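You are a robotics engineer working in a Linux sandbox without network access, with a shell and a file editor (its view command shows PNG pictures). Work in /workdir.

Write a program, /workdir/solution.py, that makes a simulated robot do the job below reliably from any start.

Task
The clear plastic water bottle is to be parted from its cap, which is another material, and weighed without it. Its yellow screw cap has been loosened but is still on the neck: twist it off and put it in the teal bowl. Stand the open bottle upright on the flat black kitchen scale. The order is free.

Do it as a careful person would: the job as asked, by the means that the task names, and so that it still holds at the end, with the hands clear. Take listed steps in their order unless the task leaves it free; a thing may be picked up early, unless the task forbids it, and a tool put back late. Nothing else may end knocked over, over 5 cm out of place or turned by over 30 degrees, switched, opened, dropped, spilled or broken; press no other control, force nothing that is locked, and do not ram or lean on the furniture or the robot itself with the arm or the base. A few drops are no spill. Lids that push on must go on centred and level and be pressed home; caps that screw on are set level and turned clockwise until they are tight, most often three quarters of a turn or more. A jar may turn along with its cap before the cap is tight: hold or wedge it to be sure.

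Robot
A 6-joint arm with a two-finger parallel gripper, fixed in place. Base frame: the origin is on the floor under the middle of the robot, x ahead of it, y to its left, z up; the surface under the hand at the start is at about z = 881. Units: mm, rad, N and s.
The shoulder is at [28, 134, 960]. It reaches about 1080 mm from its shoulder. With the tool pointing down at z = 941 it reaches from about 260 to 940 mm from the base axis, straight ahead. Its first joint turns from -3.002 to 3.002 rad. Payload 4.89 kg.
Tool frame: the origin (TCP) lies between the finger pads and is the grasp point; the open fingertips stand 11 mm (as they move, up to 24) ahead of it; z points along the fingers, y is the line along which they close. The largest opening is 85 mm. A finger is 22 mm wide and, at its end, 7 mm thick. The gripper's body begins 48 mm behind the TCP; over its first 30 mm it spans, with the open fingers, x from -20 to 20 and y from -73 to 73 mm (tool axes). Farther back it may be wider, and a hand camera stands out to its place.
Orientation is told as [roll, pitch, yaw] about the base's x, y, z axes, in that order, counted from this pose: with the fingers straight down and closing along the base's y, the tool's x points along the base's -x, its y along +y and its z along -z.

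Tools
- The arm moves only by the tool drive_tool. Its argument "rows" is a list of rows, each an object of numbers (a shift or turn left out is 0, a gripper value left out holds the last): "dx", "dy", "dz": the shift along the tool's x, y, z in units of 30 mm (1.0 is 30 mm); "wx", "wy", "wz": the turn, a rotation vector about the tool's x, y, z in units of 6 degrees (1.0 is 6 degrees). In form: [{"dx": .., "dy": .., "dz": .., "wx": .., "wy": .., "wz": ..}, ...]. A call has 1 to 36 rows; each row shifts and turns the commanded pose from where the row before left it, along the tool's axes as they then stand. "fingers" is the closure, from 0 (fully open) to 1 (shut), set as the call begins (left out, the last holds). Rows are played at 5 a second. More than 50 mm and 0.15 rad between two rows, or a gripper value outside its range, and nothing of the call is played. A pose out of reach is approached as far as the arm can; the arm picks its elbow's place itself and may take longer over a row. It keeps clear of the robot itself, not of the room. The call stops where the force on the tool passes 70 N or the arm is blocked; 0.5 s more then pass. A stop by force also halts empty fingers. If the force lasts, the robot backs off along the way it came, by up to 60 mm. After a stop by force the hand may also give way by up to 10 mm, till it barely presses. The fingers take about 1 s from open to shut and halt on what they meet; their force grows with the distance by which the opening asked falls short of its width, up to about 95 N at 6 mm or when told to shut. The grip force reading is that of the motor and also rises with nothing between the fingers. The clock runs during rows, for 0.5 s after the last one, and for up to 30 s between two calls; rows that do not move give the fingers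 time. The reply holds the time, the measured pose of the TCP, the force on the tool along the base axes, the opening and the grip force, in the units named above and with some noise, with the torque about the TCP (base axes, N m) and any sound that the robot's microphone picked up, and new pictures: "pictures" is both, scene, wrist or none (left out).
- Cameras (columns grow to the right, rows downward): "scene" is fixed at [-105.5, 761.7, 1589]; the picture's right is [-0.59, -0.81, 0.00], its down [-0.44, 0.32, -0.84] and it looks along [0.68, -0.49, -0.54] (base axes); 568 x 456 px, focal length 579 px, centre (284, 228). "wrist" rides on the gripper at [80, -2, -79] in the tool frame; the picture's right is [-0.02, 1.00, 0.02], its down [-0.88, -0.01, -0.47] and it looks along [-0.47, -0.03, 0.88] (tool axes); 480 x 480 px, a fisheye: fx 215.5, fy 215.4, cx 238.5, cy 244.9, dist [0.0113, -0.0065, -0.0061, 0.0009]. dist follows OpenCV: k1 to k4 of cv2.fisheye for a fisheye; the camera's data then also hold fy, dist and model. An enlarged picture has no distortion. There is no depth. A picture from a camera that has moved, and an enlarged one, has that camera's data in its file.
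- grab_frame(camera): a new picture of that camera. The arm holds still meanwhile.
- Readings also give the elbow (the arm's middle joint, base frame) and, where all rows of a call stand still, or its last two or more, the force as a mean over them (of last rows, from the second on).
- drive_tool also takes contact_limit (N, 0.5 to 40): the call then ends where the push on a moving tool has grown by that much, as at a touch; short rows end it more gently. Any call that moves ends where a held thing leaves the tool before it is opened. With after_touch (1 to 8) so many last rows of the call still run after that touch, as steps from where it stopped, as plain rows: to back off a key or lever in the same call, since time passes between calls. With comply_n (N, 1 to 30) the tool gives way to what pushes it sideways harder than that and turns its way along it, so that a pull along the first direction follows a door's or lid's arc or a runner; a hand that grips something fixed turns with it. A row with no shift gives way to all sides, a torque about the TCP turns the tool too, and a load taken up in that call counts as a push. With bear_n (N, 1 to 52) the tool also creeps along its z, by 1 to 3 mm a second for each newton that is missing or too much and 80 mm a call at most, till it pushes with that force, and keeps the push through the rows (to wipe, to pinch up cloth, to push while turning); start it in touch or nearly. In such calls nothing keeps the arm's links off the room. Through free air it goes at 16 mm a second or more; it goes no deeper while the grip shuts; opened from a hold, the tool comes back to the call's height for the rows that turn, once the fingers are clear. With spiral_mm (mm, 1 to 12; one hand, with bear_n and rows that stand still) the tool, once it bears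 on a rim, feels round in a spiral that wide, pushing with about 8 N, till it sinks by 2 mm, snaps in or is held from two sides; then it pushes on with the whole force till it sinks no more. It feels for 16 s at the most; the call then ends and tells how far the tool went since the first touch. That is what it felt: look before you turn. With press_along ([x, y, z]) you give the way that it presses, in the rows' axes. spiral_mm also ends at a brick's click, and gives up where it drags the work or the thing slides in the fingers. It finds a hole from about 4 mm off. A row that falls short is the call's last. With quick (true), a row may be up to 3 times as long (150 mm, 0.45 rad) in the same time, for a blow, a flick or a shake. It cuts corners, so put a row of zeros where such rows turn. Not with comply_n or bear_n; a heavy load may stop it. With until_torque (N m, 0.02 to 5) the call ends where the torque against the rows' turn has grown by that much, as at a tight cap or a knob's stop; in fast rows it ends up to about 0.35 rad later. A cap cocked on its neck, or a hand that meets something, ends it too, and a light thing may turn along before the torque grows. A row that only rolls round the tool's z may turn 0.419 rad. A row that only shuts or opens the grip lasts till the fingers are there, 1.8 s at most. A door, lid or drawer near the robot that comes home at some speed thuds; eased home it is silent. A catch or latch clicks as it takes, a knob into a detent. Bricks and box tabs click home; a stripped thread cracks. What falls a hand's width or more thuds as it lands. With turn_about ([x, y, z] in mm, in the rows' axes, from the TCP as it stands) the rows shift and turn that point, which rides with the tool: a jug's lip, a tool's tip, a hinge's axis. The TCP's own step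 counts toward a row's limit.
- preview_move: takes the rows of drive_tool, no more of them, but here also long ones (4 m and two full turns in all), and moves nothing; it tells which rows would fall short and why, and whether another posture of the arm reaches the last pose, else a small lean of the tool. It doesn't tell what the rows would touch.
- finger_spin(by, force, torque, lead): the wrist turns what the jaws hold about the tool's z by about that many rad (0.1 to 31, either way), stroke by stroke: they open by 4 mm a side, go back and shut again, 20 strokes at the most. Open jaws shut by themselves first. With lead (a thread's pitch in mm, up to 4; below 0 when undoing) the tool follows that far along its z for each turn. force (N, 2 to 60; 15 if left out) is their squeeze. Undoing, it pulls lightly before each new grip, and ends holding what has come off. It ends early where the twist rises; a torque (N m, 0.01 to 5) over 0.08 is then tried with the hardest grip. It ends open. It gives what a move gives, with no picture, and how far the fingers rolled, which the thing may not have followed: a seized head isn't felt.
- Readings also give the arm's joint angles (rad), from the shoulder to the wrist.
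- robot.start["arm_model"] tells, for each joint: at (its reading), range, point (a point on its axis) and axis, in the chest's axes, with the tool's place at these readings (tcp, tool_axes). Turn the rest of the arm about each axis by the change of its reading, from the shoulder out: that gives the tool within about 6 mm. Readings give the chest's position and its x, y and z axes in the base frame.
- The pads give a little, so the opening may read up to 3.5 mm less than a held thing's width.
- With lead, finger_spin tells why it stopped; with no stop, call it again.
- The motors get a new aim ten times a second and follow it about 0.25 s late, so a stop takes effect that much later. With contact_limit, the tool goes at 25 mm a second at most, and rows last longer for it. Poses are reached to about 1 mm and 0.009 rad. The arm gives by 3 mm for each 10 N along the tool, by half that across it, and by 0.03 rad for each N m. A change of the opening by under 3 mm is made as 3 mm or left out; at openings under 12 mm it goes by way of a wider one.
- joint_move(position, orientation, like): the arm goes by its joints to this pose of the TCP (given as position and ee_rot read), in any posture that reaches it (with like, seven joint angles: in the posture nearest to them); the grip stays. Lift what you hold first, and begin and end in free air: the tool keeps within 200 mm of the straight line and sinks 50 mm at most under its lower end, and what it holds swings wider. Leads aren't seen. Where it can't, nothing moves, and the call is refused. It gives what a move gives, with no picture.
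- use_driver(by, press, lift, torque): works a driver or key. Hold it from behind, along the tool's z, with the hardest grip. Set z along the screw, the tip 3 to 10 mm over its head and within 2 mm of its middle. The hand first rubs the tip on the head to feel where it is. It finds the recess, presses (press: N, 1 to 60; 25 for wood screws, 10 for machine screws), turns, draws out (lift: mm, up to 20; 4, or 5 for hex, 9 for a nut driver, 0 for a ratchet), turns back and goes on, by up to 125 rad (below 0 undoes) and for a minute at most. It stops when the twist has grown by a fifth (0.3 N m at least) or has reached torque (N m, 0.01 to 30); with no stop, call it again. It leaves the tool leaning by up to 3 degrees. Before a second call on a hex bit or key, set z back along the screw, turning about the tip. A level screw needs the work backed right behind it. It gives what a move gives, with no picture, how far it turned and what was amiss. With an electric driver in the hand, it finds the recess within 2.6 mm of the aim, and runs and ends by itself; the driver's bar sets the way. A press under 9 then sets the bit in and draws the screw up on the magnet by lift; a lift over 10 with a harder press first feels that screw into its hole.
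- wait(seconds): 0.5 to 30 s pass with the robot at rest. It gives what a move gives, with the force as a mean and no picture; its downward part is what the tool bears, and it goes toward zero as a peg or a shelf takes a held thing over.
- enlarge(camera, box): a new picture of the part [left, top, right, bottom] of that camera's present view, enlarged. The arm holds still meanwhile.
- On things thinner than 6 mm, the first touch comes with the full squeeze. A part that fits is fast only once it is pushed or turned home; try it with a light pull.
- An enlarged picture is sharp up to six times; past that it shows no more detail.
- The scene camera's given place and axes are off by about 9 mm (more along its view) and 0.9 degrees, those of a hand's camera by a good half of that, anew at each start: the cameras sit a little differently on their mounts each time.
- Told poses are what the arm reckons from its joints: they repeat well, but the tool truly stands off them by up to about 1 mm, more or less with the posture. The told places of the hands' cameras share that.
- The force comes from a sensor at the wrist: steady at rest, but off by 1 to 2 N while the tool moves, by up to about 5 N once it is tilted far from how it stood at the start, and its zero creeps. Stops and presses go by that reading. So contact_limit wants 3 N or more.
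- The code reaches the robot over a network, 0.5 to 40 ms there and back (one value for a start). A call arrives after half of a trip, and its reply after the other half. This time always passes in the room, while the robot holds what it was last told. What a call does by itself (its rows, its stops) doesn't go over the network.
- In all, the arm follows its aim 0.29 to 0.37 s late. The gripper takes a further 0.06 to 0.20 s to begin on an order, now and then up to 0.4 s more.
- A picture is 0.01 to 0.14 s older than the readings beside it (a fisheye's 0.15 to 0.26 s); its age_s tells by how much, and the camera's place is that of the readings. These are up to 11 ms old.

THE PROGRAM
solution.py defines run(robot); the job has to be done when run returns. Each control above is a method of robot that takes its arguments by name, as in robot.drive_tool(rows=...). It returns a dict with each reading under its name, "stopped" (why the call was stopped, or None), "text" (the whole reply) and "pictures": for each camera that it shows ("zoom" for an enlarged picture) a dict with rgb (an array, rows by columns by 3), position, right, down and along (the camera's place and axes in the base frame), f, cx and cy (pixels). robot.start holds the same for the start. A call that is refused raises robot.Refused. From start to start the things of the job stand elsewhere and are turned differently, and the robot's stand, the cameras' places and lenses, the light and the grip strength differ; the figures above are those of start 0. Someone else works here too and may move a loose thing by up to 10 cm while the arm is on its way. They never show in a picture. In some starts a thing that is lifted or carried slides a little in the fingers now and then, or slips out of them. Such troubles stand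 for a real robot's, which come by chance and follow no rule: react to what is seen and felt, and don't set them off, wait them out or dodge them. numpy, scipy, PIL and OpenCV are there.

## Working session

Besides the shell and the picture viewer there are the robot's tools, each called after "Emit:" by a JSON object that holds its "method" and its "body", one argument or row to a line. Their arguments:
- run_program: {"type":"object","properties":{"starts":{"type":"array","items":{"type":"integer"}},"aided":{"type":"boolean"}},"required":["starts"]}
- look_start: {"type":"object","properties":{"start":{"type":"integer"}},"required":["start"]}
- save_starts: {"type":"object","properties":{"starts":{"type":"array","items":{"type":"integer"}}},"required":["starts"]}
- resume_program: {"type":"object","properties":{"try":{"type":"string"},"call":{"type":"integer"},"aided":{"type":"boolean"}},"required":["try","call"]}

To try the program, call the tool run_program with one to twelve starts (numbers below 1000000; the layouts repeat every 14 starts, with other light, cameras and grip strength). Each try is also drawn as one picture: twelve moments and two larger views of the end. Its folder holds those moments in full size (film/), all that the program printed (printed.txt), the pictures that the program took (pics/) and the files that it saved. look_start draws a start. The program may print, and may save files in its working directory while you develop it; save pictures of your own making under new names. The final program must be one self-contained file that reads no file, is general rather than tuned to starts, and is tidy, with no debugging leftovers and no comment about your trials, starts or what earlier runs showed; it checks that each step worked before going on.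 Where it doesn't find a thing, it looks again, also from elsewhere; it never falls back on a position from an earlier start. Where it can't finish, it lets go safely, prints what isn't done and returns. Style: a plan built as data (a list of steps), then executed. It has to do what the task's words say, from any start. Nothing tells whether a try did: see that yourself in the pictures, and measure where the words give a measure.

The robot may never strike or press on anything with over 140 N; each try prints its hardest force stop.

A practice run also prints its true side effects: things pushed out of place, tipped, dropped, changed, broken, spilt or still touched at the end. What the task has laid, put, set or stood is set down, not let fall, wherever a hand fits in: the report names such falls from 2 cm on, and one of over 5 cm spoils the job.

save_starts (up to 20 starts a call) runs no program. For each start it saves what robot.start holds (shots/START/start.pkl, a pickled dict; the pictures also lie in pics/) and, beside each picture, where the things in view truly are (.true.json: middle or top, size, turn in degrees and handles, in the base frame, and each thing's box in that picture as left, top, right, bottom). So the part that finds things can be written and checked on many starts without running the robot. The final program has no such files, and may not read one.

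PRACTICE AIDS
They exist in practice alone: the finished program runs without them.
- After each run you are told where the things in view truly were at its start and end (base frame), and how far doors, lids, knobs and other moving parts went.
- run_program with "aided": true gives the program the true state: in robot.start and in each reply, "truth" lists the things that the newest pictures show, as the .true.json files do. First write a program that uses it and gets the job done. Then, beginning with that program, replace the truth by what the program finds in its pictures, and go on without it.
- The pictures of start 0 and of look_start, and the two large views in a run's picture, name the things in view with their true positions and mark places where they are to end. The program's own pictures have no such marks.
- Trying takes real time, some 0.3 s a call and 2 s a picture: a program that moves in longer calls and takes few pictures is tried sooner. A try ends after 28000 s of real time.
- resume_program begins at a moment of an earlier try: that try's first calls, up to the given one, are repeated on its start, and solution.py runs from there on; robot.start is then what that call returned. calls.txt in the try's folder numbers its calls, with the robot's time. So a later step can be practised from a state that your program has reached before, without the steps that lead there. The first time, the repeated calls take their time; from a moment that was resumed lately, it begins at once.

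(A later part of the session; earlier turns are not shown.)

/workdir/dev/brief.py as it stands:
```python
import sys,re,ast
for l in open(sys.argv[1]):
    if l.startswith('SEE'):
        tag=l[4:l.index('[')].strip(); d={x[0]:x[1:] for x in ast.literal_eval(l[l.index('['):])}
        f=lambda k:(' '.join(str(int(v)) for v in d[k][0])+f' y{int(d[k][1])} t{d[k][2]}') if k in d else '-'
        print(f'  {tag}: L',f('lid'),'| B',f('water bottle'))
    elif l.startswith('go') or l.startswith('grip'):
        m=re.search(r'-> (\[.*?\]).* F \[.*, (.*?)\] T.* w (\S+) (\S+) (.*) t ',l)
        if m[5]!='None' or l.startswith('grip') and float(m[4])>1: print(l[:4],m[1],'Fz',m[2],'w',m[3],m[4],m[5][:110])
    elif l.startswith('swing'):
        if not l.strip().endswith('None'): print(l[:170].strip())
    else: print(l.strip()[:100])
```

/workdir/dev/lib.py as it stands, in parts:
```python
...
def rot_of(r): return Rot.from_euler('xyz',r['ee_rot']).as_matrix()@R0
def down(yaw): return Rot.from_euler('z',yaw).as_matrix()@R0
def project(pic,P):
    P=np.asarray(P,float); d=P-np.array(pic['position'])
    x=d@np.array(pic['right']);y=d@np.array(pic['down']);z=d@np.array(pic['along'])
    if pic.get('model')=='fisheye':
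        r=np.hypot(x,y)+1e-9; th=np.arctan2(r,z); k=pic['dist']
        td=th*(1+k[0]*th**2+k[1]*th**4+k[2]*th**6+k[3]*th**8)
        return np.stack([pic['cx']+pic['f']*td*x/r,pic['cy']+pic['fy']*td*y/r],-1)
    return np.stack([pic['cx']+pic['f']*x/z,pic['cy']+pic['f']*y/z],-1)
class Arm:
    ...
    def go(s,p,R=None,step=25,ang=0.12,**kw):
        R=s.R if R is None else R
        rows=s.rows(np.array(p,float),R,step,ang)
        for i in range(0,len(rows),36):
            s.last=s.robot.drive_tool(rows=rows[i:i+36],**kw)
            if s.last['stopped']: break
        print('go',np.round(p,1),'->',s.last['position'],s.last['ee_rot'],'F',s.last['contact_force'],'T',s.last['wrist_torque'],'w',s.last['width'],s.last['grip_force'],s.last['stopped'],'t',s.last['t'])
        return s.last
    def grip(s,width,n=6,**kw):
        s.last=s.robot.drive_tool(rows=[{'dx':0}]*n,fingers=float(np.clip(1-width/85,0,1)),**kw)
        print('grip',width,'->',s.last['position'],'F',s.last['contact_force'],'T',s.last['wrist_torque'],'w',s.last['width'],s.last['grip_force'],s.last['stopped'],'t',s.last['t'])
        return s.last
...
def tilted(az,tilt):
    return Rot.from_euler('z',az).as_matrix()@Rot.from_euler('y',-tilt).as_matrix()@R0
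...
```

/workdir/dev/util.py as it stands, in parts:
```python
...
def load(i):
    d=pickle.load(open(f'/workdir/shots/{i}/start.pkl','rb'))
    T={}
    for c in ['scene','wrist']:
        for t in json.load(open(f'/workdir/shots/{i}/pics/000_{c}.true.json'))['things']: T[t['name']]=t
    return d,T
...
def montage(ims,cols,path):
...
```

```bash
cd /workdir
sed -n 6,18p runs/009_start1/calls.txt | tr '\n' ';'; cat dev/lib.py > solution.py; cat >> solution.py <<'E'
UP=np.array([0,0,1.])
LOG=open('log.txt','w')
def print(*a):
    LOG.write(' '.join(map(str,a))+'\n'); LOG.flush()
def st(a,tag):
    r=a.robot.enlarge(camera='wrist',box=[170,225,310,365]); w=a.robot.wait(seconds=.5)
    print(tag,[(x['centre'],x['yaw'],x['tilt']) for x in r['truth'] if x['name'] in('lid','water bottle')],w['position'],'F',w['contact_force'],w['width'],w['grip_force'],w.get('sound'))
def run(robot):
    a=Arm(robot); a.last=robot.wait(seconds=.5)
    st(a,'a')
    a.grip(42,n=3); st(a,'opened')
    off=np.array([0,0,12.]); c=np.array([665,509,1092.]); tilt=np.radians(35)
    for az in (0.4,0.2,0,-0.2):
        R=tilted(az,tilt); a.go(c-R@off,R,ang=.07); st(a,az)
E
```

```text
6 8.9 s drive_tool;7 9.7 s drive_tool;8 9.7 s grab_frame;9 13.3 s drive_tool;10 13.3 s grab_frame;11 14.1 s drive_tool;12 15.7 s drive_tool;13 19.3 s drive_tool;14 20.9 s drive_tool;15 21.7 s drive_tool;16 21.7 s grab_frame;17 25.3 s drive_tool;18 25.3 s grab_frame;
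```

Emit:
{"method": "resume_program", "body": {
  "try": "009_start1",
  "call": 11,
  "aided": true
}}

```text
start 1: the program ran to its end; ended at 28 s after 18 calls; force stops 0; side effects: water bottle/cap is still touched; picture: runs/010_start1/film.png
truly, at the start (base frame, mm): lid middle [665.0, 509.0, 1092.0], turned 148.0 degrees; bead bowl middle [391.0, 364.0, 900.0], turned -168.0 degrees; water bottle middle [665.0, 509.0, 985.0], turned 148.0 degrees; kitchen scale pan top [505.0, 168.0, 897.0], turned -77.0 degrees
truly, at the end (base frame, mm): lid middle [665.0, 504.0, 1092.0], turned -161.0 degrees; bead bowl middle [391.0, 364.0, 900.0], turned -168.0 degrees; water bottle middle [665.0, 503.0, 986.0], turned 145.0 degrees; kitchen scale pan top [505.0, 168.0, 897.0], turned -77.0 degrees; jar lid middle [516.0, 366.0, 963.0], turned -97.0 degrees; bead jar middle [516.0, 366.0, 923.0], turned -97.0 degrees; water glass middle [439.0, 500.0, 927.0], turned 45.0 degrees; kitchen scale middle [487.0, 164.0, 888.0], turned -77.0 degrees
```

```bash
cd /workdir; d=$(ls -d runs/010*); grep -v "^go" $d/log.txt; cd dev; python3 -c "
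from util import *
import glob
fs=sorted(glob.glob('../$d/pics/*zoom*.png'))
montage([np.array(Image.open(f).convert('RGB').resize((300,300))) for f in fs],6,'o.png')"
```

```text
a [([664.0, 509.0, 1093.0], -149.0, 1), ([665.0, 505.0, 986.0], 145.0, 2)] [659.3, 504.6, 1102.4] F [0.0, -1.0, 1.7] 31.2 17.6 None
grip 42 -> [659.3, 505.4, 1101.8] F [-0.1, -0.1, -1.0] T [0.01, -0.09, -0.05] w 42.5 0.6 None t 17.7
opened [([665.0, 503.0, 1094.0], -141.0, 0), ([665.0, 502.0, 986.0], 145.0, 0)] [659.3, 505.5, 1101.8] F [0.1, -0.3, -0.8] 42.5 0.6 None
0.4 [([665.0, 503.0, 1093.0], -157.0, 1), ([665.0, 502.0, 986.0], 145.0, 0)] [658.8, 506.2, 1101.9] F [1.0, -1.6, -0.7] 42.5 0.2 None
0.2 [([665.0, 504.0, 1092.0], -161.0, 1), ([665.0, 503.0, 986.0], 145.0, 1)] [658.2, 508.0, 1102.1] F [-0.4, -1.2, -0.9] 42.5 0.1 None
0 [([662.0, 504.0, 1092.0], -161.0, 1), ([664.0, 503.0, 986.0], 145.0, 1)] [657.3, 508.9, 1102.1] F [1.0, -1.7, -0.8] 42.5 0.0 None
-0.2 [([664.0, 504.0, 1092.0], -161.0, 1), ([665.0, 503.0, 986.0], 145.0, 1)] [658.9, 510.3, 1101.3] F [0.1, -2.4, 0.2] 42.5 0.2 None
```

View /workdir/dev/o.png

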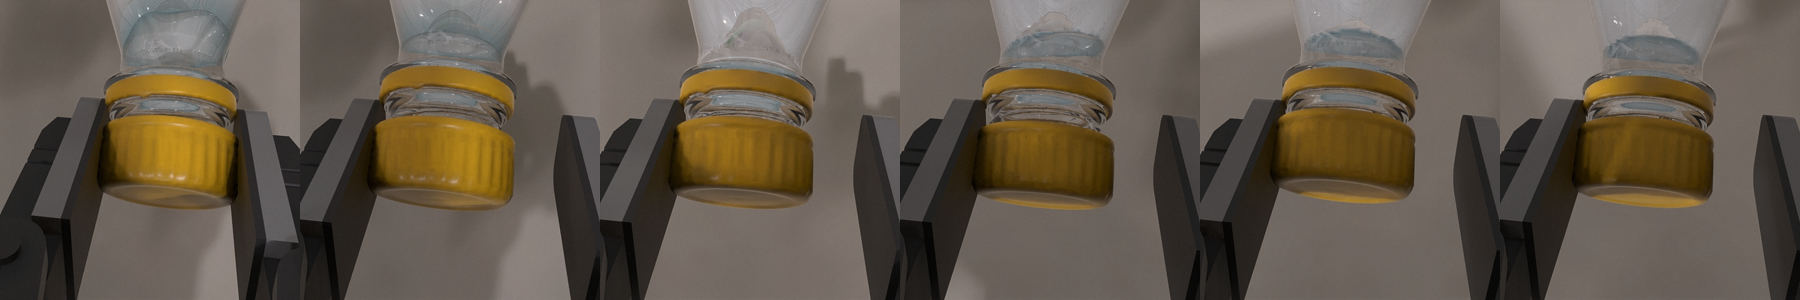

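```bash
cd /workdir
cd dev; python3 -c "
from util import *
from lib import rot_of
np.set_printoptions(precision=2,suppress=True)
for i in range(20):
    d,T=load(i); R=rot_of(d); w=d['pictures']['wrist']
    print(i,R.T@(w['position']-np.array(d['position'])),R.T@w['along'],R.T@w['right'],w['f'],w['cx'],w['cy'])
"
```

```text
0 [ 81.49  -2.91 -78.31] [-0.47 -0.03  0.88] [-0.02  1.    0.02] 215.5 238.5 244.9
1 [ 78.75   0.2  -75.96] [-0.41 -0.07  0.91] [0.03 1.   0.09] 242.3 239.9 230.1
2 [ 81.2    0.76 -75.83] [-0.42 -0.06  0.91] [-0.07  1.    0.03] 222.5 237.4 245.6
3 [ 81.7    0.92 -80.6 ] [-0.47  0.03  0.88] [-0.06  1.   -0.06] 234.7 236.4 241.5
4 [ 77.6  -0.3 -79.9] [-0.46 -0.07  0.89] [-0.05  1.    0.05] 233.1 249.6 235.2
5 [ 83.2   1.2 -76. ] [-0.41  0.05  0.91] [ 0.02  1.   -0.05] 223.1 227.6 242.5
6 [ 80.45  -1.85 -76.26] [-0.45 -0.03  0.89] [0.07 1.   0.06] 224.5 246.0 243.2
7 [ 79.6  -2.6 -74.9] [-0.45  0.04  0.89] [-0.03  1.   -0.06] 254.1 241.1 241.4
8 [ 83.96   1.5  -78.83] [-0.49 -0.01  0.87] [0.04 1.   0.03] 225.6 251.8 230.3
9 [ 82.4   1.8 -78.1] [-0.37  0.01  0.93] [ 0.03  1.   -0.  ] 236.4 236.6 246.5
10 [ 82.14  -6.86 -74.26] [-0.45  0.01  0.89] [0.07 1.   0.03] 250.6 234.8 240.9
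11 [ 78.75   3.5  -76.14] [-0.38 -0.04  0.92] [-0.01  1.    0.04] 229.2 239.6 239.6
12 [ 80.04  -6.2  -77.76] [-0.48 -0.06  0.88] [-0.07  1.    0.03] 234.9 245.5 239.9
13 [ 78.3    0.97 -77.8 ] [-0.5  -0.05  0.86] [-0.07  1.    0.02] 219.0 248.3 238.1
14 [ 82.24   3.26 -79.26] [-0.35  0.07  0.93] [ 0.04  1.   -0.06] 235.8 236.3 239.8
15 [ 79.6  -0.1 -74.2] [-0.45  0.04  0.89] [0.1  1.   0.01] 231.5 240.4 240.0
16 [ 75.86  -2.85 -74.55] [-0.48 -0.01  0.88] [-0.03  1.   -0.  ] 230.1 235.3 251.1
17 [ 83.65  -3.77 -79.68] [-0.5  -0.05  0.87] [-0.11  0.99 -0.01] 226.1 239.7 241.0
18 [ 85.48  -5.72 -78.12] [-0.49  0.07  0.87] [-0.03  1.   -0.09] 227.6 241.1 234.1
19 [ 84.72  -1.8  -80.38] [-0.35 -0.02  0.94] [-0.05  1.   -0.  ] 236.1 247.2 248.9
```

```bash
cd /workdir
cat dev/lib.py > solution.py; cat >> solution.py <<'E'
import pickle
UP=np.array([0,0,1.])
LOG=open('log.txt','w')
def print(*a):
    LOG.write(' '.join(map(str,a))+'\n'); LOG.flush()
class H:
    def __init__(s,robot):
        s.robot=robot; s.last=robot.start; s.sync(); s.data=[]; s.T={x['name']:x for x in robot.start['truth']}
    def sync(s): s.p=np.array(s.last['position'],float); s.R=rot_of(s.last)
    def path(s,poses,**kw):
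        for i in range(0,len(poses),36):
            rows=[]
            for p,R in poses[i:i+36]:
                d=s.R.T@(p-s.p)/30; w=np.degrees(Rot.from_matrix(s.R.T@R).as_rotvec())/6
                rows.append(dict(zip(['dx','dy','dz','wx','wy','wz'],map(float,[*d,*w])))); s.p,s.R=p,R
            r=s.last=s.robot.drive_tool(rows=rows,**kw)
            e=np.linalg.norm(s.p-r['position'])
            if r['stopped'] or 'out of reach' in r['text'] or e>2.5:
                print('STOP',r['position'],round(e,1),r['contact_force'],r['width'],r['stopped'],[l for l in r['text'].split('\n') if 'reach' in l or 'sound' in l]); s.sync()
                if r['stopped']: break
        return r
    def go(s,p,R=None,step=25,ang=.12,**kw):
        R=s.R if R is None else R; p=np.array(p,float)
        rv=Rot.from_matrix(s.R.T@R).as_rotvec()
        n=int(max(1,np.ceil(np.linalg.norm(p-s.p)/step),np.ceil(np.linalg.norm(rv)/ang)))
        return s.path([(s.p+(p-s.p)*i/n,s.R@Rot.from_rotvec(rv*i/n).as_matrix()) for i in range(1,n+1)],**kw)
    def grip(s,w,n=4):
        r=s.path([(s.p,s.R)]*n,fingers=1-w/85); return r
    def see(s,tag,P=None,half=None,save=True):
        r=s.robot.grab_frame(camera='wrist'); pic=r['pictures']['wrist']; z=None
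        if P is not None:
            u,v=project(pic,P); half=int(np.clip(half*pic['f']/np.linalg.norm(P-pic['position']),30,150))
            u,v=np.clip([u,v],half,480-half).astype(int)
            z=s.robot.enlarge(camera='wrist',box=[int(u-half),int(v-half),int(u+half),int(v+half)])['pictures']['zoom']
        s.T.update({x['name']:x for x in r['truth']})
        if save: s.data.append(dict(tag=tag,pic=pic,zoom=z,p=s.last['position'],rot=s.last['ee_rot'],width=s.last['width'],T=dict(s.T)))
        f=lambda k:' '.join(str(int(v)) for v in s.T[k]['centre'])+f" y{int(s.T[k]['yaw'])} t{s.T[k]['tilt']}"
        print(tag,'| L',f('lid'),'| B',f('water bottle'),'| z',s.last['position'][2],'F',s.last['contact_force'][2],'w',s.last['width'],s.last['grip_force'],'t',s.last['t'])
    def at(s,k): return np.array(s.T[k].get('centre',s.T[k].get('top')))
def run(robot):
    h=H(robot)
    try: job(h)
    finally: pickle.dump(h.data,open('data.pkl','wb'))
def job(h):
    rad=np.radians
    foot=h.T['water bottle']['foot_top_z'][0]
    n=rad(-42) if h.at('kitchen scale pan')[1]<-100 else 0.
    N=np.array([np.cos(n),np.sin(n),0])
    for i,(az,tl,back,sh) in enumerate([(10,40,130,0),(50,35,80,0),(10,62,80,0),(10,12,70,50),(-35,35,60,0)]):
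        R=tilted(n+rad(az),rad(tl)); c=h.at('lid')
        h.go(c-back*R[:,2]-sh*N,R,fingers=1-56/85); h.see(f'cal{i}',c-5*UP,32)
    tilt=rad(35); off=np.array([0,0,15.]); A0,A1=n-rad(35),n+rad(50)
    def pose(az,z=0): R=tilted(az,tilt); return c-R@off+z*UP,R
    c=h.at('lid'); h.go(*pose(A0),step=10); h.see('at',c-5*UP,32)
    for k,top in enumerate((4.5,6.5)):
        h.grip(27); h.see('grip',save=False)
        h.path([pose(A0+(A1-A0)*t,min(t/0.1,1)*3.5+(top-3.5)*t) for t in np.linspace(0,1,25)[1:]]); h.see('stroke',save=False)
        if k==0:
            h.grip(56); h.see('open',save=False)
            h.path([pose(A1+(A0-A1)*t,4*(1-t)) for t in np.linspace(0,1,16)[1:]]); h.see('at2',c-5*UP,32)
            c=h.at('lid'); h.go(*pose(A0))
    h.go(h.p+25*UP,step=4); h.see('lifted',c,45)
    b=h.at('bead bowl')
    h.go([b[0],b[1],foot+260],down(n)); h.see('bowl0')
    b=h.at('bead bowl')
    h.go([b[0],b[1],foot+110],down(n)); h.see('bowl1',b,90)
    b=h.at('bead bowl')
    h.go([b[0],b[1],foot+55],down(n)); h.go([b[0],b[1],foot+37.5],down(n),step=2,contact_limit=3); h.see('bowl2')
    h.grip(37,n=3); h.go(h.p+90*UP,step=15); h.see('bowl3',b,90);  h.go(h.p+170*UP)
    R=tilted(n+rad(12),tilt); off=np.array([4,0,22.])
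    for attempt in range(3):
        for k in range(3):
            c=h.at('water bottle'); c[2]=foot+188; h.go(c-R@off-80*R[:,2],R,fingers=1-56/85); h.see('ring0',c+12*UP,32)
            if np.linalg.norm(c[:2]-h.at('water bottle')[:2])<2: break
        h.go(c-R@off,R,step=10); h.see('ring1',c+12*UP,32)
        h.grip(14,n=6); h.see('held0',c+12*UP,32)
        r=h.go(h.p+70*UP,step=3); h.see('held1')
        if not r['stopped']: r=h.go(h.p+55*UP,step=8); h.see('held2')
        if not r['stopped']: break
        h.grip(56); h.go(h.p+30*UP)
    q=h.at('kitchen scale pan')+188*UP-R@off
    h.go([*q[:2],h.p[2]],R,step=15); h.see('scale0')
    q=h.at('kitchen scale pan')+188*UP-R@off
    h.go([*q[:2],h.p[2]],R,step=15); h.go(q+35*UP,R,step=12); h.see('scale1')
    h.go(q-8*UP,R,step=2,contact_limit=3); h.see('set')
    h.grip(56); h.go(h.p-90*R[:,2],step=12); h.see('end',h.at('water bottle')+93*UP,32)
    m=(h.at('bead bowl')+h.at('kitchen scale pan'))/2
    h.go([m[0],m[1],foot+380],down(n)); h.see('final')
E
cp solution.py dev/collect.py
```

```text
(no output)
```

Emit:
{"method": "run_program", "body": {
  "starts": [1,7,9,10,11,20,22,26],
  "aided": true
}}

```text
start 1: the program ran to its end; ended at 86 s after 74 calls; force stops 0; side effects: none; picture: runs/011_start1/film.png
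truly, at the start (base frame, mm): lid middle [665.0, 509.0, 1092.0], turned 148.0 degrees; bead bowl middle [391.0, 364.0, 900.0], turned -168.0 degrees; water bottle middle [665.0, 509.0, 985.0], turned 148.0 degrees; kitchen scale pan top [505.0, 168.0, 897.0], turned -77.0 degrees
truly, at the end (base frame, mm): lid middle [384.0, 363.0, 892.0], turned -90.0 degrees; bead bowl middle [391.0, 364.0, 900.0], turned -168.0 degrees; water bottle middle [505.0, 167.0, 1003.0], turned 158.0 degrees; jar lid middle [516.0, 366.0, 963.0], turned -97.0 degrees; bead jar middle [516.0, 366.0, 923.0], turned -97.0 degrees; kitchen scale middle [487.0, 164.0, 888.0], turned -77.0 degrees; kitchen scale tare button middle [416.0, 91.0, 898.0], slid to -0.0 (shut 0.0, open 2.0); water glass middle [439.0, 500.0, 927.0], turned 45.0 degrees
truly, parts that move: kitchen scale tare button slides from 0 (shut) to 2 (open) mm: -0 at the start, -0 to -0 on the way, -0 at the end; left supply cupboard door turns from 0 (shut) to 108 (open) degrees: 0 at the start, 0 to 0 on the way, 0 at the end; stapler arm turns from 0 (shut) to 9 (open) degrees: -0 at the start, -0 to -0 on the way, -0 at the end; hole punch lever turns from 0 (shut) to 16 (open) degrees: -0 at the start, -0 to -0 on the way, -0 at the end

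start 7: the program ran to its end; ended at 86 s after 74 calls; force stops 0; side effects: none; picture: runs/011_start7/film.png
truly, at the start (base frame, mm): lid middle [445.0, 675.0, 1093.0], turned 18.0 degrees; bead bowl middle [361.0, 424.0, 901.0], turned 123.0 degrees; water bottle middle [445.0, 675.0, 987.0], turned 18.0 degrees; kitchen scale pan top [535.0, 224.0, 898.0], turned -96.0 degrees
truly, at the end (base frame, mm): lid middle [357.0, 425.0, 894.0], turned 106.0 degrees; bead bowl middle [361.0, 424.0, 901.0], turned 123.0 degrees; water bottle middle [535.0, 224.0, 1005.0], turned 30.0 degrees; jar lid middle [618.0, 463.0, 964.0], turned -108.0 degrees; kitchen scale middle [517.0, 226.0, 889.0], turned -96.0 degrees; kitchen scale tare button middle [425.0, 181.0, 899.0], slid to -0.0 (shut 0.0, open 2.0); bead jar middle [618.0, 463.0, 924.0], turned -108.0 degrees; water glass middle [435.0, 555.0, 928.0], turned 28.0 degrees
truly, parts that move: kitchen scale tare button slides from 0 (shut) to 2 (open) mm: -0 at the start, -0 to -0 on the way, -0 at the end; left supply cupboard door turns from 0 (shut) to 108 (open) degrees: 0 at the start, 0 to 0 on the way, 0 at the end; stapler arm turns from 0 (shut) to 9 (open) degrees: -0 at the start, -0 to -0 on the way, -0 at the end; hole punch lever turns from 0 (shut) to 16 (open) degrees: -0 at the start, -0 to -0 on the way, -0 at the end

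start 9: the program ran to its end; ended at 89 s after 74 calls; force stops 0; side effects: none; picture: runs/011_start9/film.png
truly, at the start (base frame, mm): lid middle [712.0, 556.0, 1088.0], turned -54.0 degrees; bead bowl middle [476.0, 403.0, 895.0], turned -172.0 degrees; water bottle middle [712.0, 556.0, 981.0], turned -54.0 degrees; kitchen scale pan top [570.0, 158.0, 893.0], turned -91.0 degrees
truly, at the end (base frame, mm): lid middle [473.0, 402.0, 888.0], turned 66.0 degrees; bead bowl middle [476.0, 403.0, 895.0], turned -172.0 degrees; water bottle middle [570.0, 158.0, 999.0], turned -41.0 degrees; kitchen scale pan top [570.0, 158.0, 893.0], turned -91.0 degrees; jar lid middle [664.0, 352.0, 959.0], turned -45.0 degrees; bead jar middle [664.0, 352.0, 919.0], turned -45.0 degrees; kitchen scale middle [552.0, 158.0, 884.0], turned -91.0 degrees; kitchen scale tare button middle [465.0, 105.0, 894.0], slid to -0.0 (shut 0.0, open 2.0); stapler arm middle [474.0, 17.0, 916.0], turned to -0.0 degrees (shut 0.0, open 9.0)
truly, parts that move: kitchen scale tare button slides from 0 (shut) to 2 (open) mm: -0 at the start, -0 to -0 on the way, -0 at the end; stapler arm turns from 0 (shut) to 9 (open) degrees: -0 at the start, -0 to -0 on the way, -0 at the end; left supply cupboard door turns from 0 (shut) to 108 (open) degrees: 0 at the start, 0 to 0 on the way, 0 at the end; hole punch lever turns from 0 (shut) to 16 (open) degrees: -0 at the start, -0 to -0 on the way, -0 at the end

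start 10: the program ran to its end; ended at 88 s after 74 calls; force stops 0; side effects: water bottle/cap was dropped, not set down; picture: runs/011_start10/film.png
truly, at the start (base frame, mm): lid middle [853.0, -93.0, 1098.0], turned -139.0 degrees; bead bowl middle [548.0, 11.0, 906.0], turned -13.0 degrees; water bottle middle [853.0, -93.0, 992.0], turned -139.0 degrees; kitchen scale pan top [510.0, -246.0, 903.0], turned -145.0 degrees
truly, at the end (base frame, mm):

start 11: the program ran to its end; ended at 88 s after 74 calls; force stops 0; side effects: none; picture: runs/011_start11/film.png
truly, at the start (base frame, mm): lid middle [483.0, 614.0, 1097.0], turned 113.0 degrees; bead bowl middle [325.0, 359.0, 904.0], turned 153.0 degrees; water bottle middle [483.0, 614.0, 990.0], turned 113.0 degrees; kitchen scale pan top [479.0, 210.0, 902.0], turned -75.0 degrees; stapler arm middle [399.0, 24.0, 925.0], turned to -0.0 degrees (shut 0.0, open 9.0); stapler middle [397.0, 23.0, 900.0], turned 30.0 degrees; kitchen scale tare button middle [393.0, 130.0, 903.0], slid to -0.0 (shut 0.0, open 2.0); hole punch lever middle [621.0, -21.0, 942.0], turned to -0.0 degrees (shut 0.0, open 16.0)
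truly, at the end (base frame, mm): lid middle [320.0, 363.0, 897.0], turned -141.0 degrees; bead bowl middle [325.0, 359.0, 904.0], turned 153.0 degrees; water bottle middle [481.0, 210.0, 1008.0], turned 130.0 degrees; kitchen scale pan top [479.0, 210.0, 902.0], turned -75.0 degrees; jar lid middle [516.0, 379.0, 968.0], turned -110.0 degrees; bead jar middle [516.0, 379.0, 928.0], turned -110.0 degrees; kitchen scale middle [462.0, 205.0, 893.0], turned -75.0 degrees; kitchen scale tare button middle [393.0, 130.0, 903.0], slid to -0.0 (shut 0.0, open 2.0); stapler arm middle [399.0, 24.0, 925.0], turned to -0.0 degrees (shut 0.0, open 9.0); stapler middle [397.0, 23.0, 900.0], turned 30.0 degrees
truly, parts that move: stapler arm turns from 0 (shut) to 9 (open) degrees: -0 at the start, -0 to -0 on the way, -0 at the end; kitchen scale tare button slides from 0 (shut) to 2 (open) mm: -0 at the start, -0 to -0 on the way, -0 at the end; hole punch lever turns from 0 (shut) to 16 (open) degrees: -0 at the start, -0 to -0 on the way, -0 at the end; left supply cupboard door turns from 0 (shut) to 108 (open) degrees: 0 at the start, 0 to 0 on the way, 0 at the end

start 20: the program ran to its end; ended at 83 s after 74 calls; force stops 1, the hardest at 78 N; side effects: water glass tipped; water bottle tipped; spilled 332 ml or g; water glass was pushed out of place; something was spilt; picture: runs/011_start20/film.png
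truly, at the start (base frame, mm): lid middle [601.0, 558.0, 1084.0], turned 17.0 degrees; bead bowl middle [444.0, 323.0, 892.0], turned -98.0 degrees; water bottle middle [601.0, 558.0, 978.0], turned 17.0 degrees; kitchen scale pan top [569.0, 116.0, 889.0], turned -80.0 degrees; kitchen scale tare button middle [476.0, 43.0, 890.0], slid to -0.0 (shut 0.0, open 2.0); kitchen scale middle [551.0, 112.0, 880.0], turned -80.0 degrees; jar lid middle [664.0, 389.0, 955.0], turned -143.0 degrees
truly, at the end (base frame, mm): lid middle [545.0, 462.0, 878.0], turned -76.0 degrees; bead bowl middle [444.0, 323.0, 892.0], turned -98.0 degrees; water bottle middle [614.0, 439.0, 903.0], turned 4.0 degrees; kitchen scale pan top [569.0, 116.0, 889.0], turned -80.0 degrees; jar lid middle [691.0, 388.0, 955.0], turned -157.0 degrees; kitchen scale middle [551.0, 112.0, 880.0], turned -80.0 degrees; kitchen scale tare button middle [476.0, 43.0, 890.0], slid to -0.0 (shut 0.0, open 2.0); bead jar middle [691.0, 388.0, 915.0], turned -157.0 degrees
truly, parts that move: kitchen scale tare button slides from 0 (shut) to 2 (open) mm: -0 at the start, -0 to -0 on the way, -0 at the end; left supply cupboard door turns from 0 (shut) to 108 (open) degrees: 0 at the start, 0 to 0 on the way, 0 at the end; stapler arm turns from 0 (shut) to 9 (open) degrees: -0 at the start, -0 to -0 on the way, -0 at the end; hole punch lever turns from 0 (shut) to 16 (open) degrees: -0 at the start, -0 to -0 on the way, -0 at the end

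start 22: the program ran to its end; ended at 91 s after 74 calls; force stops 0; side effects: none; picture: runs/011_start22/film.png
truly, at the start (base frame, mm): lid middle [664.0, 602.0, 1090.0], turned 126.0 degrees; bead bowl middle [417.0, 383.0, 898.0], turned 119.0 degrees; water bottle middle [664.0, 602.0, 984.0], turned 126.0 degrees; kitchen scale pan top [598.0, 194.0, 895.0], turned -80.0 degrees; kitchen scale tare button middle [506.0, 121.0, 897.0], slid to -0.0 (shut 0.0, open 2.0); stapler arm middle [456.0, -1.0, 919.0], turned to -0.0 degrees (shut 0.0, open 9.0); kitchen scale middle [580.0, 191.0, 886.0], turned -80.0 degrees; stapler middle [455.0, -1.0, 894.0], turned -13.0 degrees; jar lid middle [615.0, 382.0, 961.0], turned -107.0 degrees; hole punch lever middle [674.0, -35.0, 935.0], turned to -0.0 degrees (shut 0.0, open 16.0); bead jar middle [615.0, 382.0, 921.0], turned -107.0 degrees
truly, at the end (base frame, mm): lid middle [408.0, 381.0, 891.0], turned -115.0 degrees; bead bowl middle [417.0, 383.0, 898.0], turned 119.0 degrees; water bottle middle [599.0, 196.0, 1002.0], turned 131.0 degrees; kitchen scale pan top [598.0, 194.0, 895.0], turned -80.0 degrees; jar lid middle [615.0, 382.0, 961.0], turned -107.0 degrees; bead jar middle [615.0, 382.0, 921.0], turned -107.0 degrees; kitchen scale middle [580.0, 191.0, 886.0], turned -80.0 degrees; kitchen scale tare button middle [506.0, 121.0, 897.0], slid to -0.0 (shut 0.0, open 2.0); water glass middle [540.0, 559.0, 925.0], turned 9.0 degrees; stapler arm middle [456.0, -1.0, 919.0], turned to -0.0 degrees (shut 0.0, open 9.0)
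truly, parts that move: kitchen scale tare button slides from 0 (shut) to 2 (open) mm: -0 at the start, -0 to -0 on the way, -0 at the end; stapler arm turns from 0 (shut) to 9 (open) degrees: -0 at the start, -0 to -0 on the way, -0 at the end; hole punch lever turns from 0 (shut) to 16 (open) degrees: -0 at the start, -0 to -0 on the way, -0 at the end; left supply cupboard door turns from 0 (shut) to 108 (open) degrees: 0 at the start, 0 to 0 on the way, 0 at the end

start 26: the program ran to its end; ended at 85 s after 74 calls; force stops 0; side effects: none; picture: runs/011_start26/film.png
truly, at the start (base frame, mm): lid middle [678.0, 437.0, 1097.0], turned 2.0 degrees; bead bowl middle [469.0, 327.0, 904.0], turned -7.0 degrees; water bottle middle [678.0, 437.0, 990.0], turned 2.0 degrees; kitchen scale pan top [556.0, 144.0, 902.0], turned -83.0 degrees; stapler arm middle [421.0, -60.0, 925.0], turned to -0.0 degrees (shut 0.0, open 9.0); kitchen scale tare button middle [460.0, 76.0, 903.0], slid to -0.0 (shut 0.0, open 2.0); stapler middle [420.0, -61.0, 900.0], turned 50.0 degrees; hole punch lever middle [654.0, -89.0, 942.0], turned to -0.0 degrees (shut 0.0, open 16.0); kitchen scale middle [538.0, 141.0, 893.0], turned -83.0 degrees; hole punch middle [664.0, -88.0, 903.0], turned -82.0 degrees
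truly, at the end (base frame, mm): lid middle [457.0, 329.0, 897.0], turned 113.0 degrees; bead bowl middle [469.0, 327.0, 904.0], turned -7.0 degrees; water bottle middle [556.0, 146.0, 1008.0], turned 4.0 degrees; kitchen scale pan top [556.0, 144.0, 902.0], turned -83.0 degrees; jar lid middle [668.0, 354.0, 968.0], turned -52.0 degrees; kitchen scale middle [538.0, 141.0, 893.0], turned -83.0 degrees; bead jar middle [668.0, 354.0, 928.0], turned -52.0 degrees; kitchen scale tare button middle [460.0, 76.0, 903.0], slid to -0.0 (shut 0.0, open 2.0); water glass middle [521.0, 482.0, 931.0], turned 7.0 degrees
truly, parts that move: stapler arm turns from 0 (shut) to 9 (open) degrees: -0 at the start, -0 to -0 on the way, -0 at the end; kitchen scale tare button slides from 0 (shut) to 2 (open) mm: -0 at the start, -0 to -0 on the way, -0 at the end; hole punch lever turns from 0 (shut) to 16 (open) degrees: -0 at the start, -0 to -0 on the way, -0 at the end; left supply cupboard door turns from 0 (shut) to 108 (open) degrees: 0 at the start, 0 to 0 on the way, 0 at the end
```

```bash
cd /workdir; echo == 10; sed -n 5,16p runs/011_start10/log.txt | cut -c1-150; echo == 20; sed -n 5,30p runs/011_start20/log.txt | cut -c1-190; for s in 1 7 9 11 22 26; do echo == $s; grep "^stroke\|^open\|^at2\|^lifted\|^held[12]\|^scale0\|STOP" runs/011_start$s/log.txt | sed -E 's/\| z.*F/F/; s/ w .*//' | cut -c1-70 | tr '\n' ';' | sed -E 's/\| L [0-9]+ [0-9]+ //g'; echo; done
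```

```text
== 10
cal4 | L 853 -93 1098 y-139 t0 | B 853 -93 992 y-139 t0 | z 1147.5 F -0.3 w 56.4 0.1 t 13.0
at | L 853 -93 1098 y-139 t0 | B 853 -93 992 y-139 t0 | z 1110.6 F -0.1 w 56.4 0.1 t 14.7
grip | L 853 -93 1098 y-139 t0 | B 853 -93 992 y-139 t0 | z 1110.7 F 0.0 w 31.5 31.3 t 16.9
stroke | L 853 -92 1102 y-54 t1 | B 852 -91 992 y-132 t0 | z 1114.6 F 0.3 w 31.5 30.5 t 22.4
open | L 853 -92 1102 y-54 t1 | B 852 -91 992 y-132 t0 | z 1114.5 F 0.4 w 56.4 0.1 t 24.3
at2 | L 853 -92 1102 y-54 t1 | B 852 -91 992 y-132 t0 | z 1110.1 F -0.2 w 56.4 0.1 t 28.0
grip | L 853 -92 1102 y-54 t1 | B 852 -91 992 y-132 t0 | z 1114.3 F -0.1 w 27.1 0.1 t 30.8
stroke | L 853 -92 1102 y-54 t1 | B 852 -91 992 y-132 t0 | z 1121.0 F 0.6 w 27.1 0.0 t 36.3
lifted | L 853 -92 1102 y-54 t1 | B 852 -91 992 y-132 t0 | z 1145.3 F -0.1 w 27.1 0.0 t 38.4
bowl0 | L 853 -92 1102 y-54 t1 | B 852 -91 992 y-132 t0 | z 1145.1 F -0.3 w 27.1 0.0 t 41.7
bowl1 | L 853 -92 1102 y-54 t1 | B 852 -91 992 y-132 t0 | z 994.9 F 0.3 w 27.1 0.1 t 43.6
bowl2 | L 853 -92 1102 y-54 t1 | B 852 -91 992 y-132 t0 | z 923.1 F 0.1 w 27.1 0.1 t 47.4
== 20
cal4 | L 601 558 1084 y17 t0 | B 601 558 978 y17 t0 | z 1133.6 F -0.2 w 56.2 0.0 t 12.1
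at | L 601 558 1084 y17 t0 | B 601 558 978 y17 t0 | z 1096.7 F 0.2 w 56.2 0.0 t 13.8
grip | L 601 558 1084 y17 t0 | B 601 558 978 y17 t0 | z 1096.8 F 0.6 w 31.1 20.0 t 15.9
stroke | L 601 560 1088 y102 t0 | B 601 558 978 y22 t1 | z 1100.7 F 1.0 w 31.1 19.5 t 21.4
open | L 600 541 1090 y-20 t154 | B 601 556 978 y21 t0 | z 1100.7 F 0.8 w 56.2 0.1 t 23.2
at2 | L 545 461 878 y-76 t180 | B 601 556 978 y21 t0 | z 1096.8 F -0.1 w 56.2 0.1 t 26.9
STOP [537.1, 468.4, 912.3] 22.2 [3.8, -0.6, 44.3] 58.5 None []
grip | L 545 461 878 y-76 t180 | B 614 439 903 y4 t90 | z 911.4 F 42.6 w 29.2 2.9 t 31.6
STOP [538.2, 468.5, 911.1] 20.1 [0.1, -0.4, 0.8] 27.4 stopped in row 3: the force on the tool passed its limit at 78 N (the readings are from after the stop); the commanded pose is now the m
stroke | L 545 462 878 y-76 t180 | B 614 439 903 y4 t90 | z 911.1 F 0.8 w 27.4 0.3 t 32.6
lifted | L 545 462 878 y-76 t180 | B 614 439 903 y4 t90 | z 937.8 F -0.5 w 27.4 0.0 t 34.6
STOP [434.1, 329.8, 1133.1] 12.2 [-0.1, 0.1, -0.2] 27.4 None []
bowl0 | L 545 462 878 y-76 t180 | B 614 439 903 y4 t90 | z 1133.1 F -0.2 w 27.4 0.1 t 37.5
bowl1 | L 545 462 878 y-76 t180 | B 614 439 903 y4 t90 | z 980.7 F 0.6 w 27.4 0.1 t 39.6
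bowl2 | L 545 462 878 y-76 t180 | B 614 439 903 y4 t90 | z 908.4 F -0.1 w 27.4 0.0 t 43.3
bowl3 | L 545 462 878 y-76 t180 | B 614 439 903 y4 t90 | z 999.1 F 0.0 w 37.4 0.0 t 46.9
ring0 | L 545 462 878 y-76 t180 | B 614 439 903 y4 t90 | z 1144.3 F 0.4 w 56.2 0.1 t 51.0
ring1 | L 545 462 878 y-76 t180 | B 614 439 903 y4 t90 | z 1078.9 F 0.6 w 56.2 0.1 t 53.5
held0 | L 545 462 878 y-76 t180 | B 614 439 903 y4 t90 | z 1078.8 F 0.7 w 14.1 0.0 t 56.0
held1 | L 545 462 878 y-76 t180 | B 614 439 903 y4 t90 | z 1149.5 F 0.5 w 14.1 0.0 t 61.5
held2 | L 545 462 878 y-76 t180 | B 614 439 903 y4 t90 | z 1204.6 F 0.5 w 14.1 0.2 t 63.5
scale0 | L 545 462 878 y-76 t180 | B 614 439 903 y4 t90 | z 1205.4 F 0.9 w 14.1 0.1 t 68.6
scale1 | L 545 462 878 y-76 t180 | B 614 439 903 y4 t90 | z 1133.5 F 1.2 w 14.1 0.2 t 71.4
set | L 545 462 878 y-76 t180 | B 614 439 903 y4 t90 | z 1090.7 F 1.4 w 14.1 0.1 t 76.4
end | L 545 462 878 y-76 t180 | B 614 439 903 y4 t90 | z 1164.4 F 0.8 w 55.9 0.1 t 80.8
STOP [508.6, 220.6, 1252.2] 2.7 [-0.1, 0.2, -0.5] 55.9 None []
== 1
stroke 1095 y-127 t0 | B 664 509 986 y158 t0 F -0.6;open 1092 y-127 t0 | B 664 509 985 y158 t0 F -0.5;at2 1092 y-127 t0 | B 664 509 985 y158 t0 F -0.1;stroke 1099 y-41 t0 | B 664 509 985 y158 t0 F -0.8;lifted 1123 y-41 t0 | B 664 509 985 y158 t0 F -1.2;held1 892 y-90 t0 | B 664 509 1056 y158 t0 F -5.5;held2 892 y-90 t0 | B 664 509 1111 y158 t0 F -6.3;scale0 892 y-90 t0 | B 505 167 1113 y158 t0 F -5.0;STOP [496.3, 165.8, 1104.3] 7.0 [0.1, -0.6, -3.3] 27.2 stopped in row ;
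== 7
stroke 1097 y103 t1 | B 445 675 987 y23 t0 F 0.9;open 1093 y74 t0 | B 445 674 987 y23 t0 F 1.0;at2 1093 y74 t0 | B 445 674 987 y23 t0 F -0.4;stroke 1100 y159 t0 | B 444 673 987 y30 t0 F 0.9;lifted 1125 y159 t0 | B 444 673 987 y30 t0 F 0.0;held1 894 y106 t0 | B 444 674 1057 y30 t0 F -4.7;held2 894 y106 t0 | B 445 674 1112 y30 t0 F -5.1;scale0 894 y106 t0 | B 535 224 1112 y30 t0 F -4.9;STOP [525.2, 222.0, 1107.0] 8.7 [0.9, 0.8, -2.6] 26.2 stopped in row 2;
== 9
stroke 1092 y31 t0 | B 711 556 981 y-48 t0 F 0.3;open 1088 y31 t0 | B 711 556 981 y-48 t0 F 0.6;at2 1088 y31 t0 | B 711 556 981 y-48 t0 F 0.0;stroke 1095 y116 t1 | B 710 555 981 y-41 t0 F 0.7;lifted 1119 y116 t1 | B 710 555 981 y-41 t0 F 0.8;held1 888 y66 t0 | B 710 555 1052 y-41 t0 F -4.3;held2 888 y66 t0 | B 710 555 1106 y-41 t0 F -5.1;scale0 888 y66 t0 | B 570 158 1107 y-41 t0 F -4.2;STOP [560.2, 156.7, 1101.2] 7.9 [-0.5, -0.2, -2.2] 26.8 stopped in row;
== 11
stroke 1101 y-158 t0 | B 483 614 990 y122 t0 F 0.7;open 1097 y-157 t0 | B 483 614 990 y122 t0 F 0.7;at2 1097 y-157 t0 | B 483 614 990 y122 t0 F -0.1;stroke 1104 y-72 t1 | B 482 613 990 y130 t0 F 0.6;lifted 1129 y-72 t1 | B 482 613 990 y130 t0 F 0.1;held1 897 y-141 t0 | B 483 614 1060 y130 t0 F -4.5;held2 897 y-141 t0 | B 482 614 1115 y130 t0 F -4.3;scale0 897 y-141 t0 | B 481 211 1115 y130 t0 F -4.6;STOP [471.1, 208.7, 1111.6] 9.4 [-1.3, -1.6, -1.6] 26.7 stopped in row;
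== 22
stroke 1094 y-149 t0 | B 663 601 984 y131 t0 F 0.2;open 1090 y-149 t0 | B 663 601 984 y131 t0 F -0.3;at2 1090 y-149 t0 | B 663 601 984 y131 t0 F 0.6;stroke 1098 y-66 t1 | B 663 601 984 y131 t0 F -0.4;lifted 1122 y-66 t1 | B 663 601 984 y131 t0 F -0.1;held1 891 y-115 t0 | B 664 601 1054 y131 t0 F -4.7;held2 891 y-115 t0 | B 663 600 1110 y131 t0 F -4.9;scale0 891 y-115 t0 | B 599 195 1110 y131 t0 F -4.8;STOP [590.0, 194.0, 1104.2] 9.2 [-0.1, 0.6, -2.6] 27.4 stopped in row ;
== 26
stroke 1101 y86 t1 | B 676 437 990 y9 t0 F -0.8;open 1097 y81 t0 | B 676 437 990 y9 t0 F -1.1;at2 1097 y81 t0 | B 676 437 990 y9 t0 F 0.0;stroke 1104 y165 t0 | B 676 437 990 y9 t0 F -1.3;lifted 1128 y165 t0 | B 676 437 990 y9 t0 F -0.8;held1 897 y113 t0 | B 676 438 1061 y9 t0 F -5.8;held2 897 y113 t0 | B 676 438 1116 y9 t0 F -5.5;scale0 897 y113 t0 | B 557 145 1116 y9 t0 F -4.6;STOP [547.7, 143.8, 1111.1] 9.0 [1.9, 0.9, -3.8] 26.8 stopped in row 2;
```

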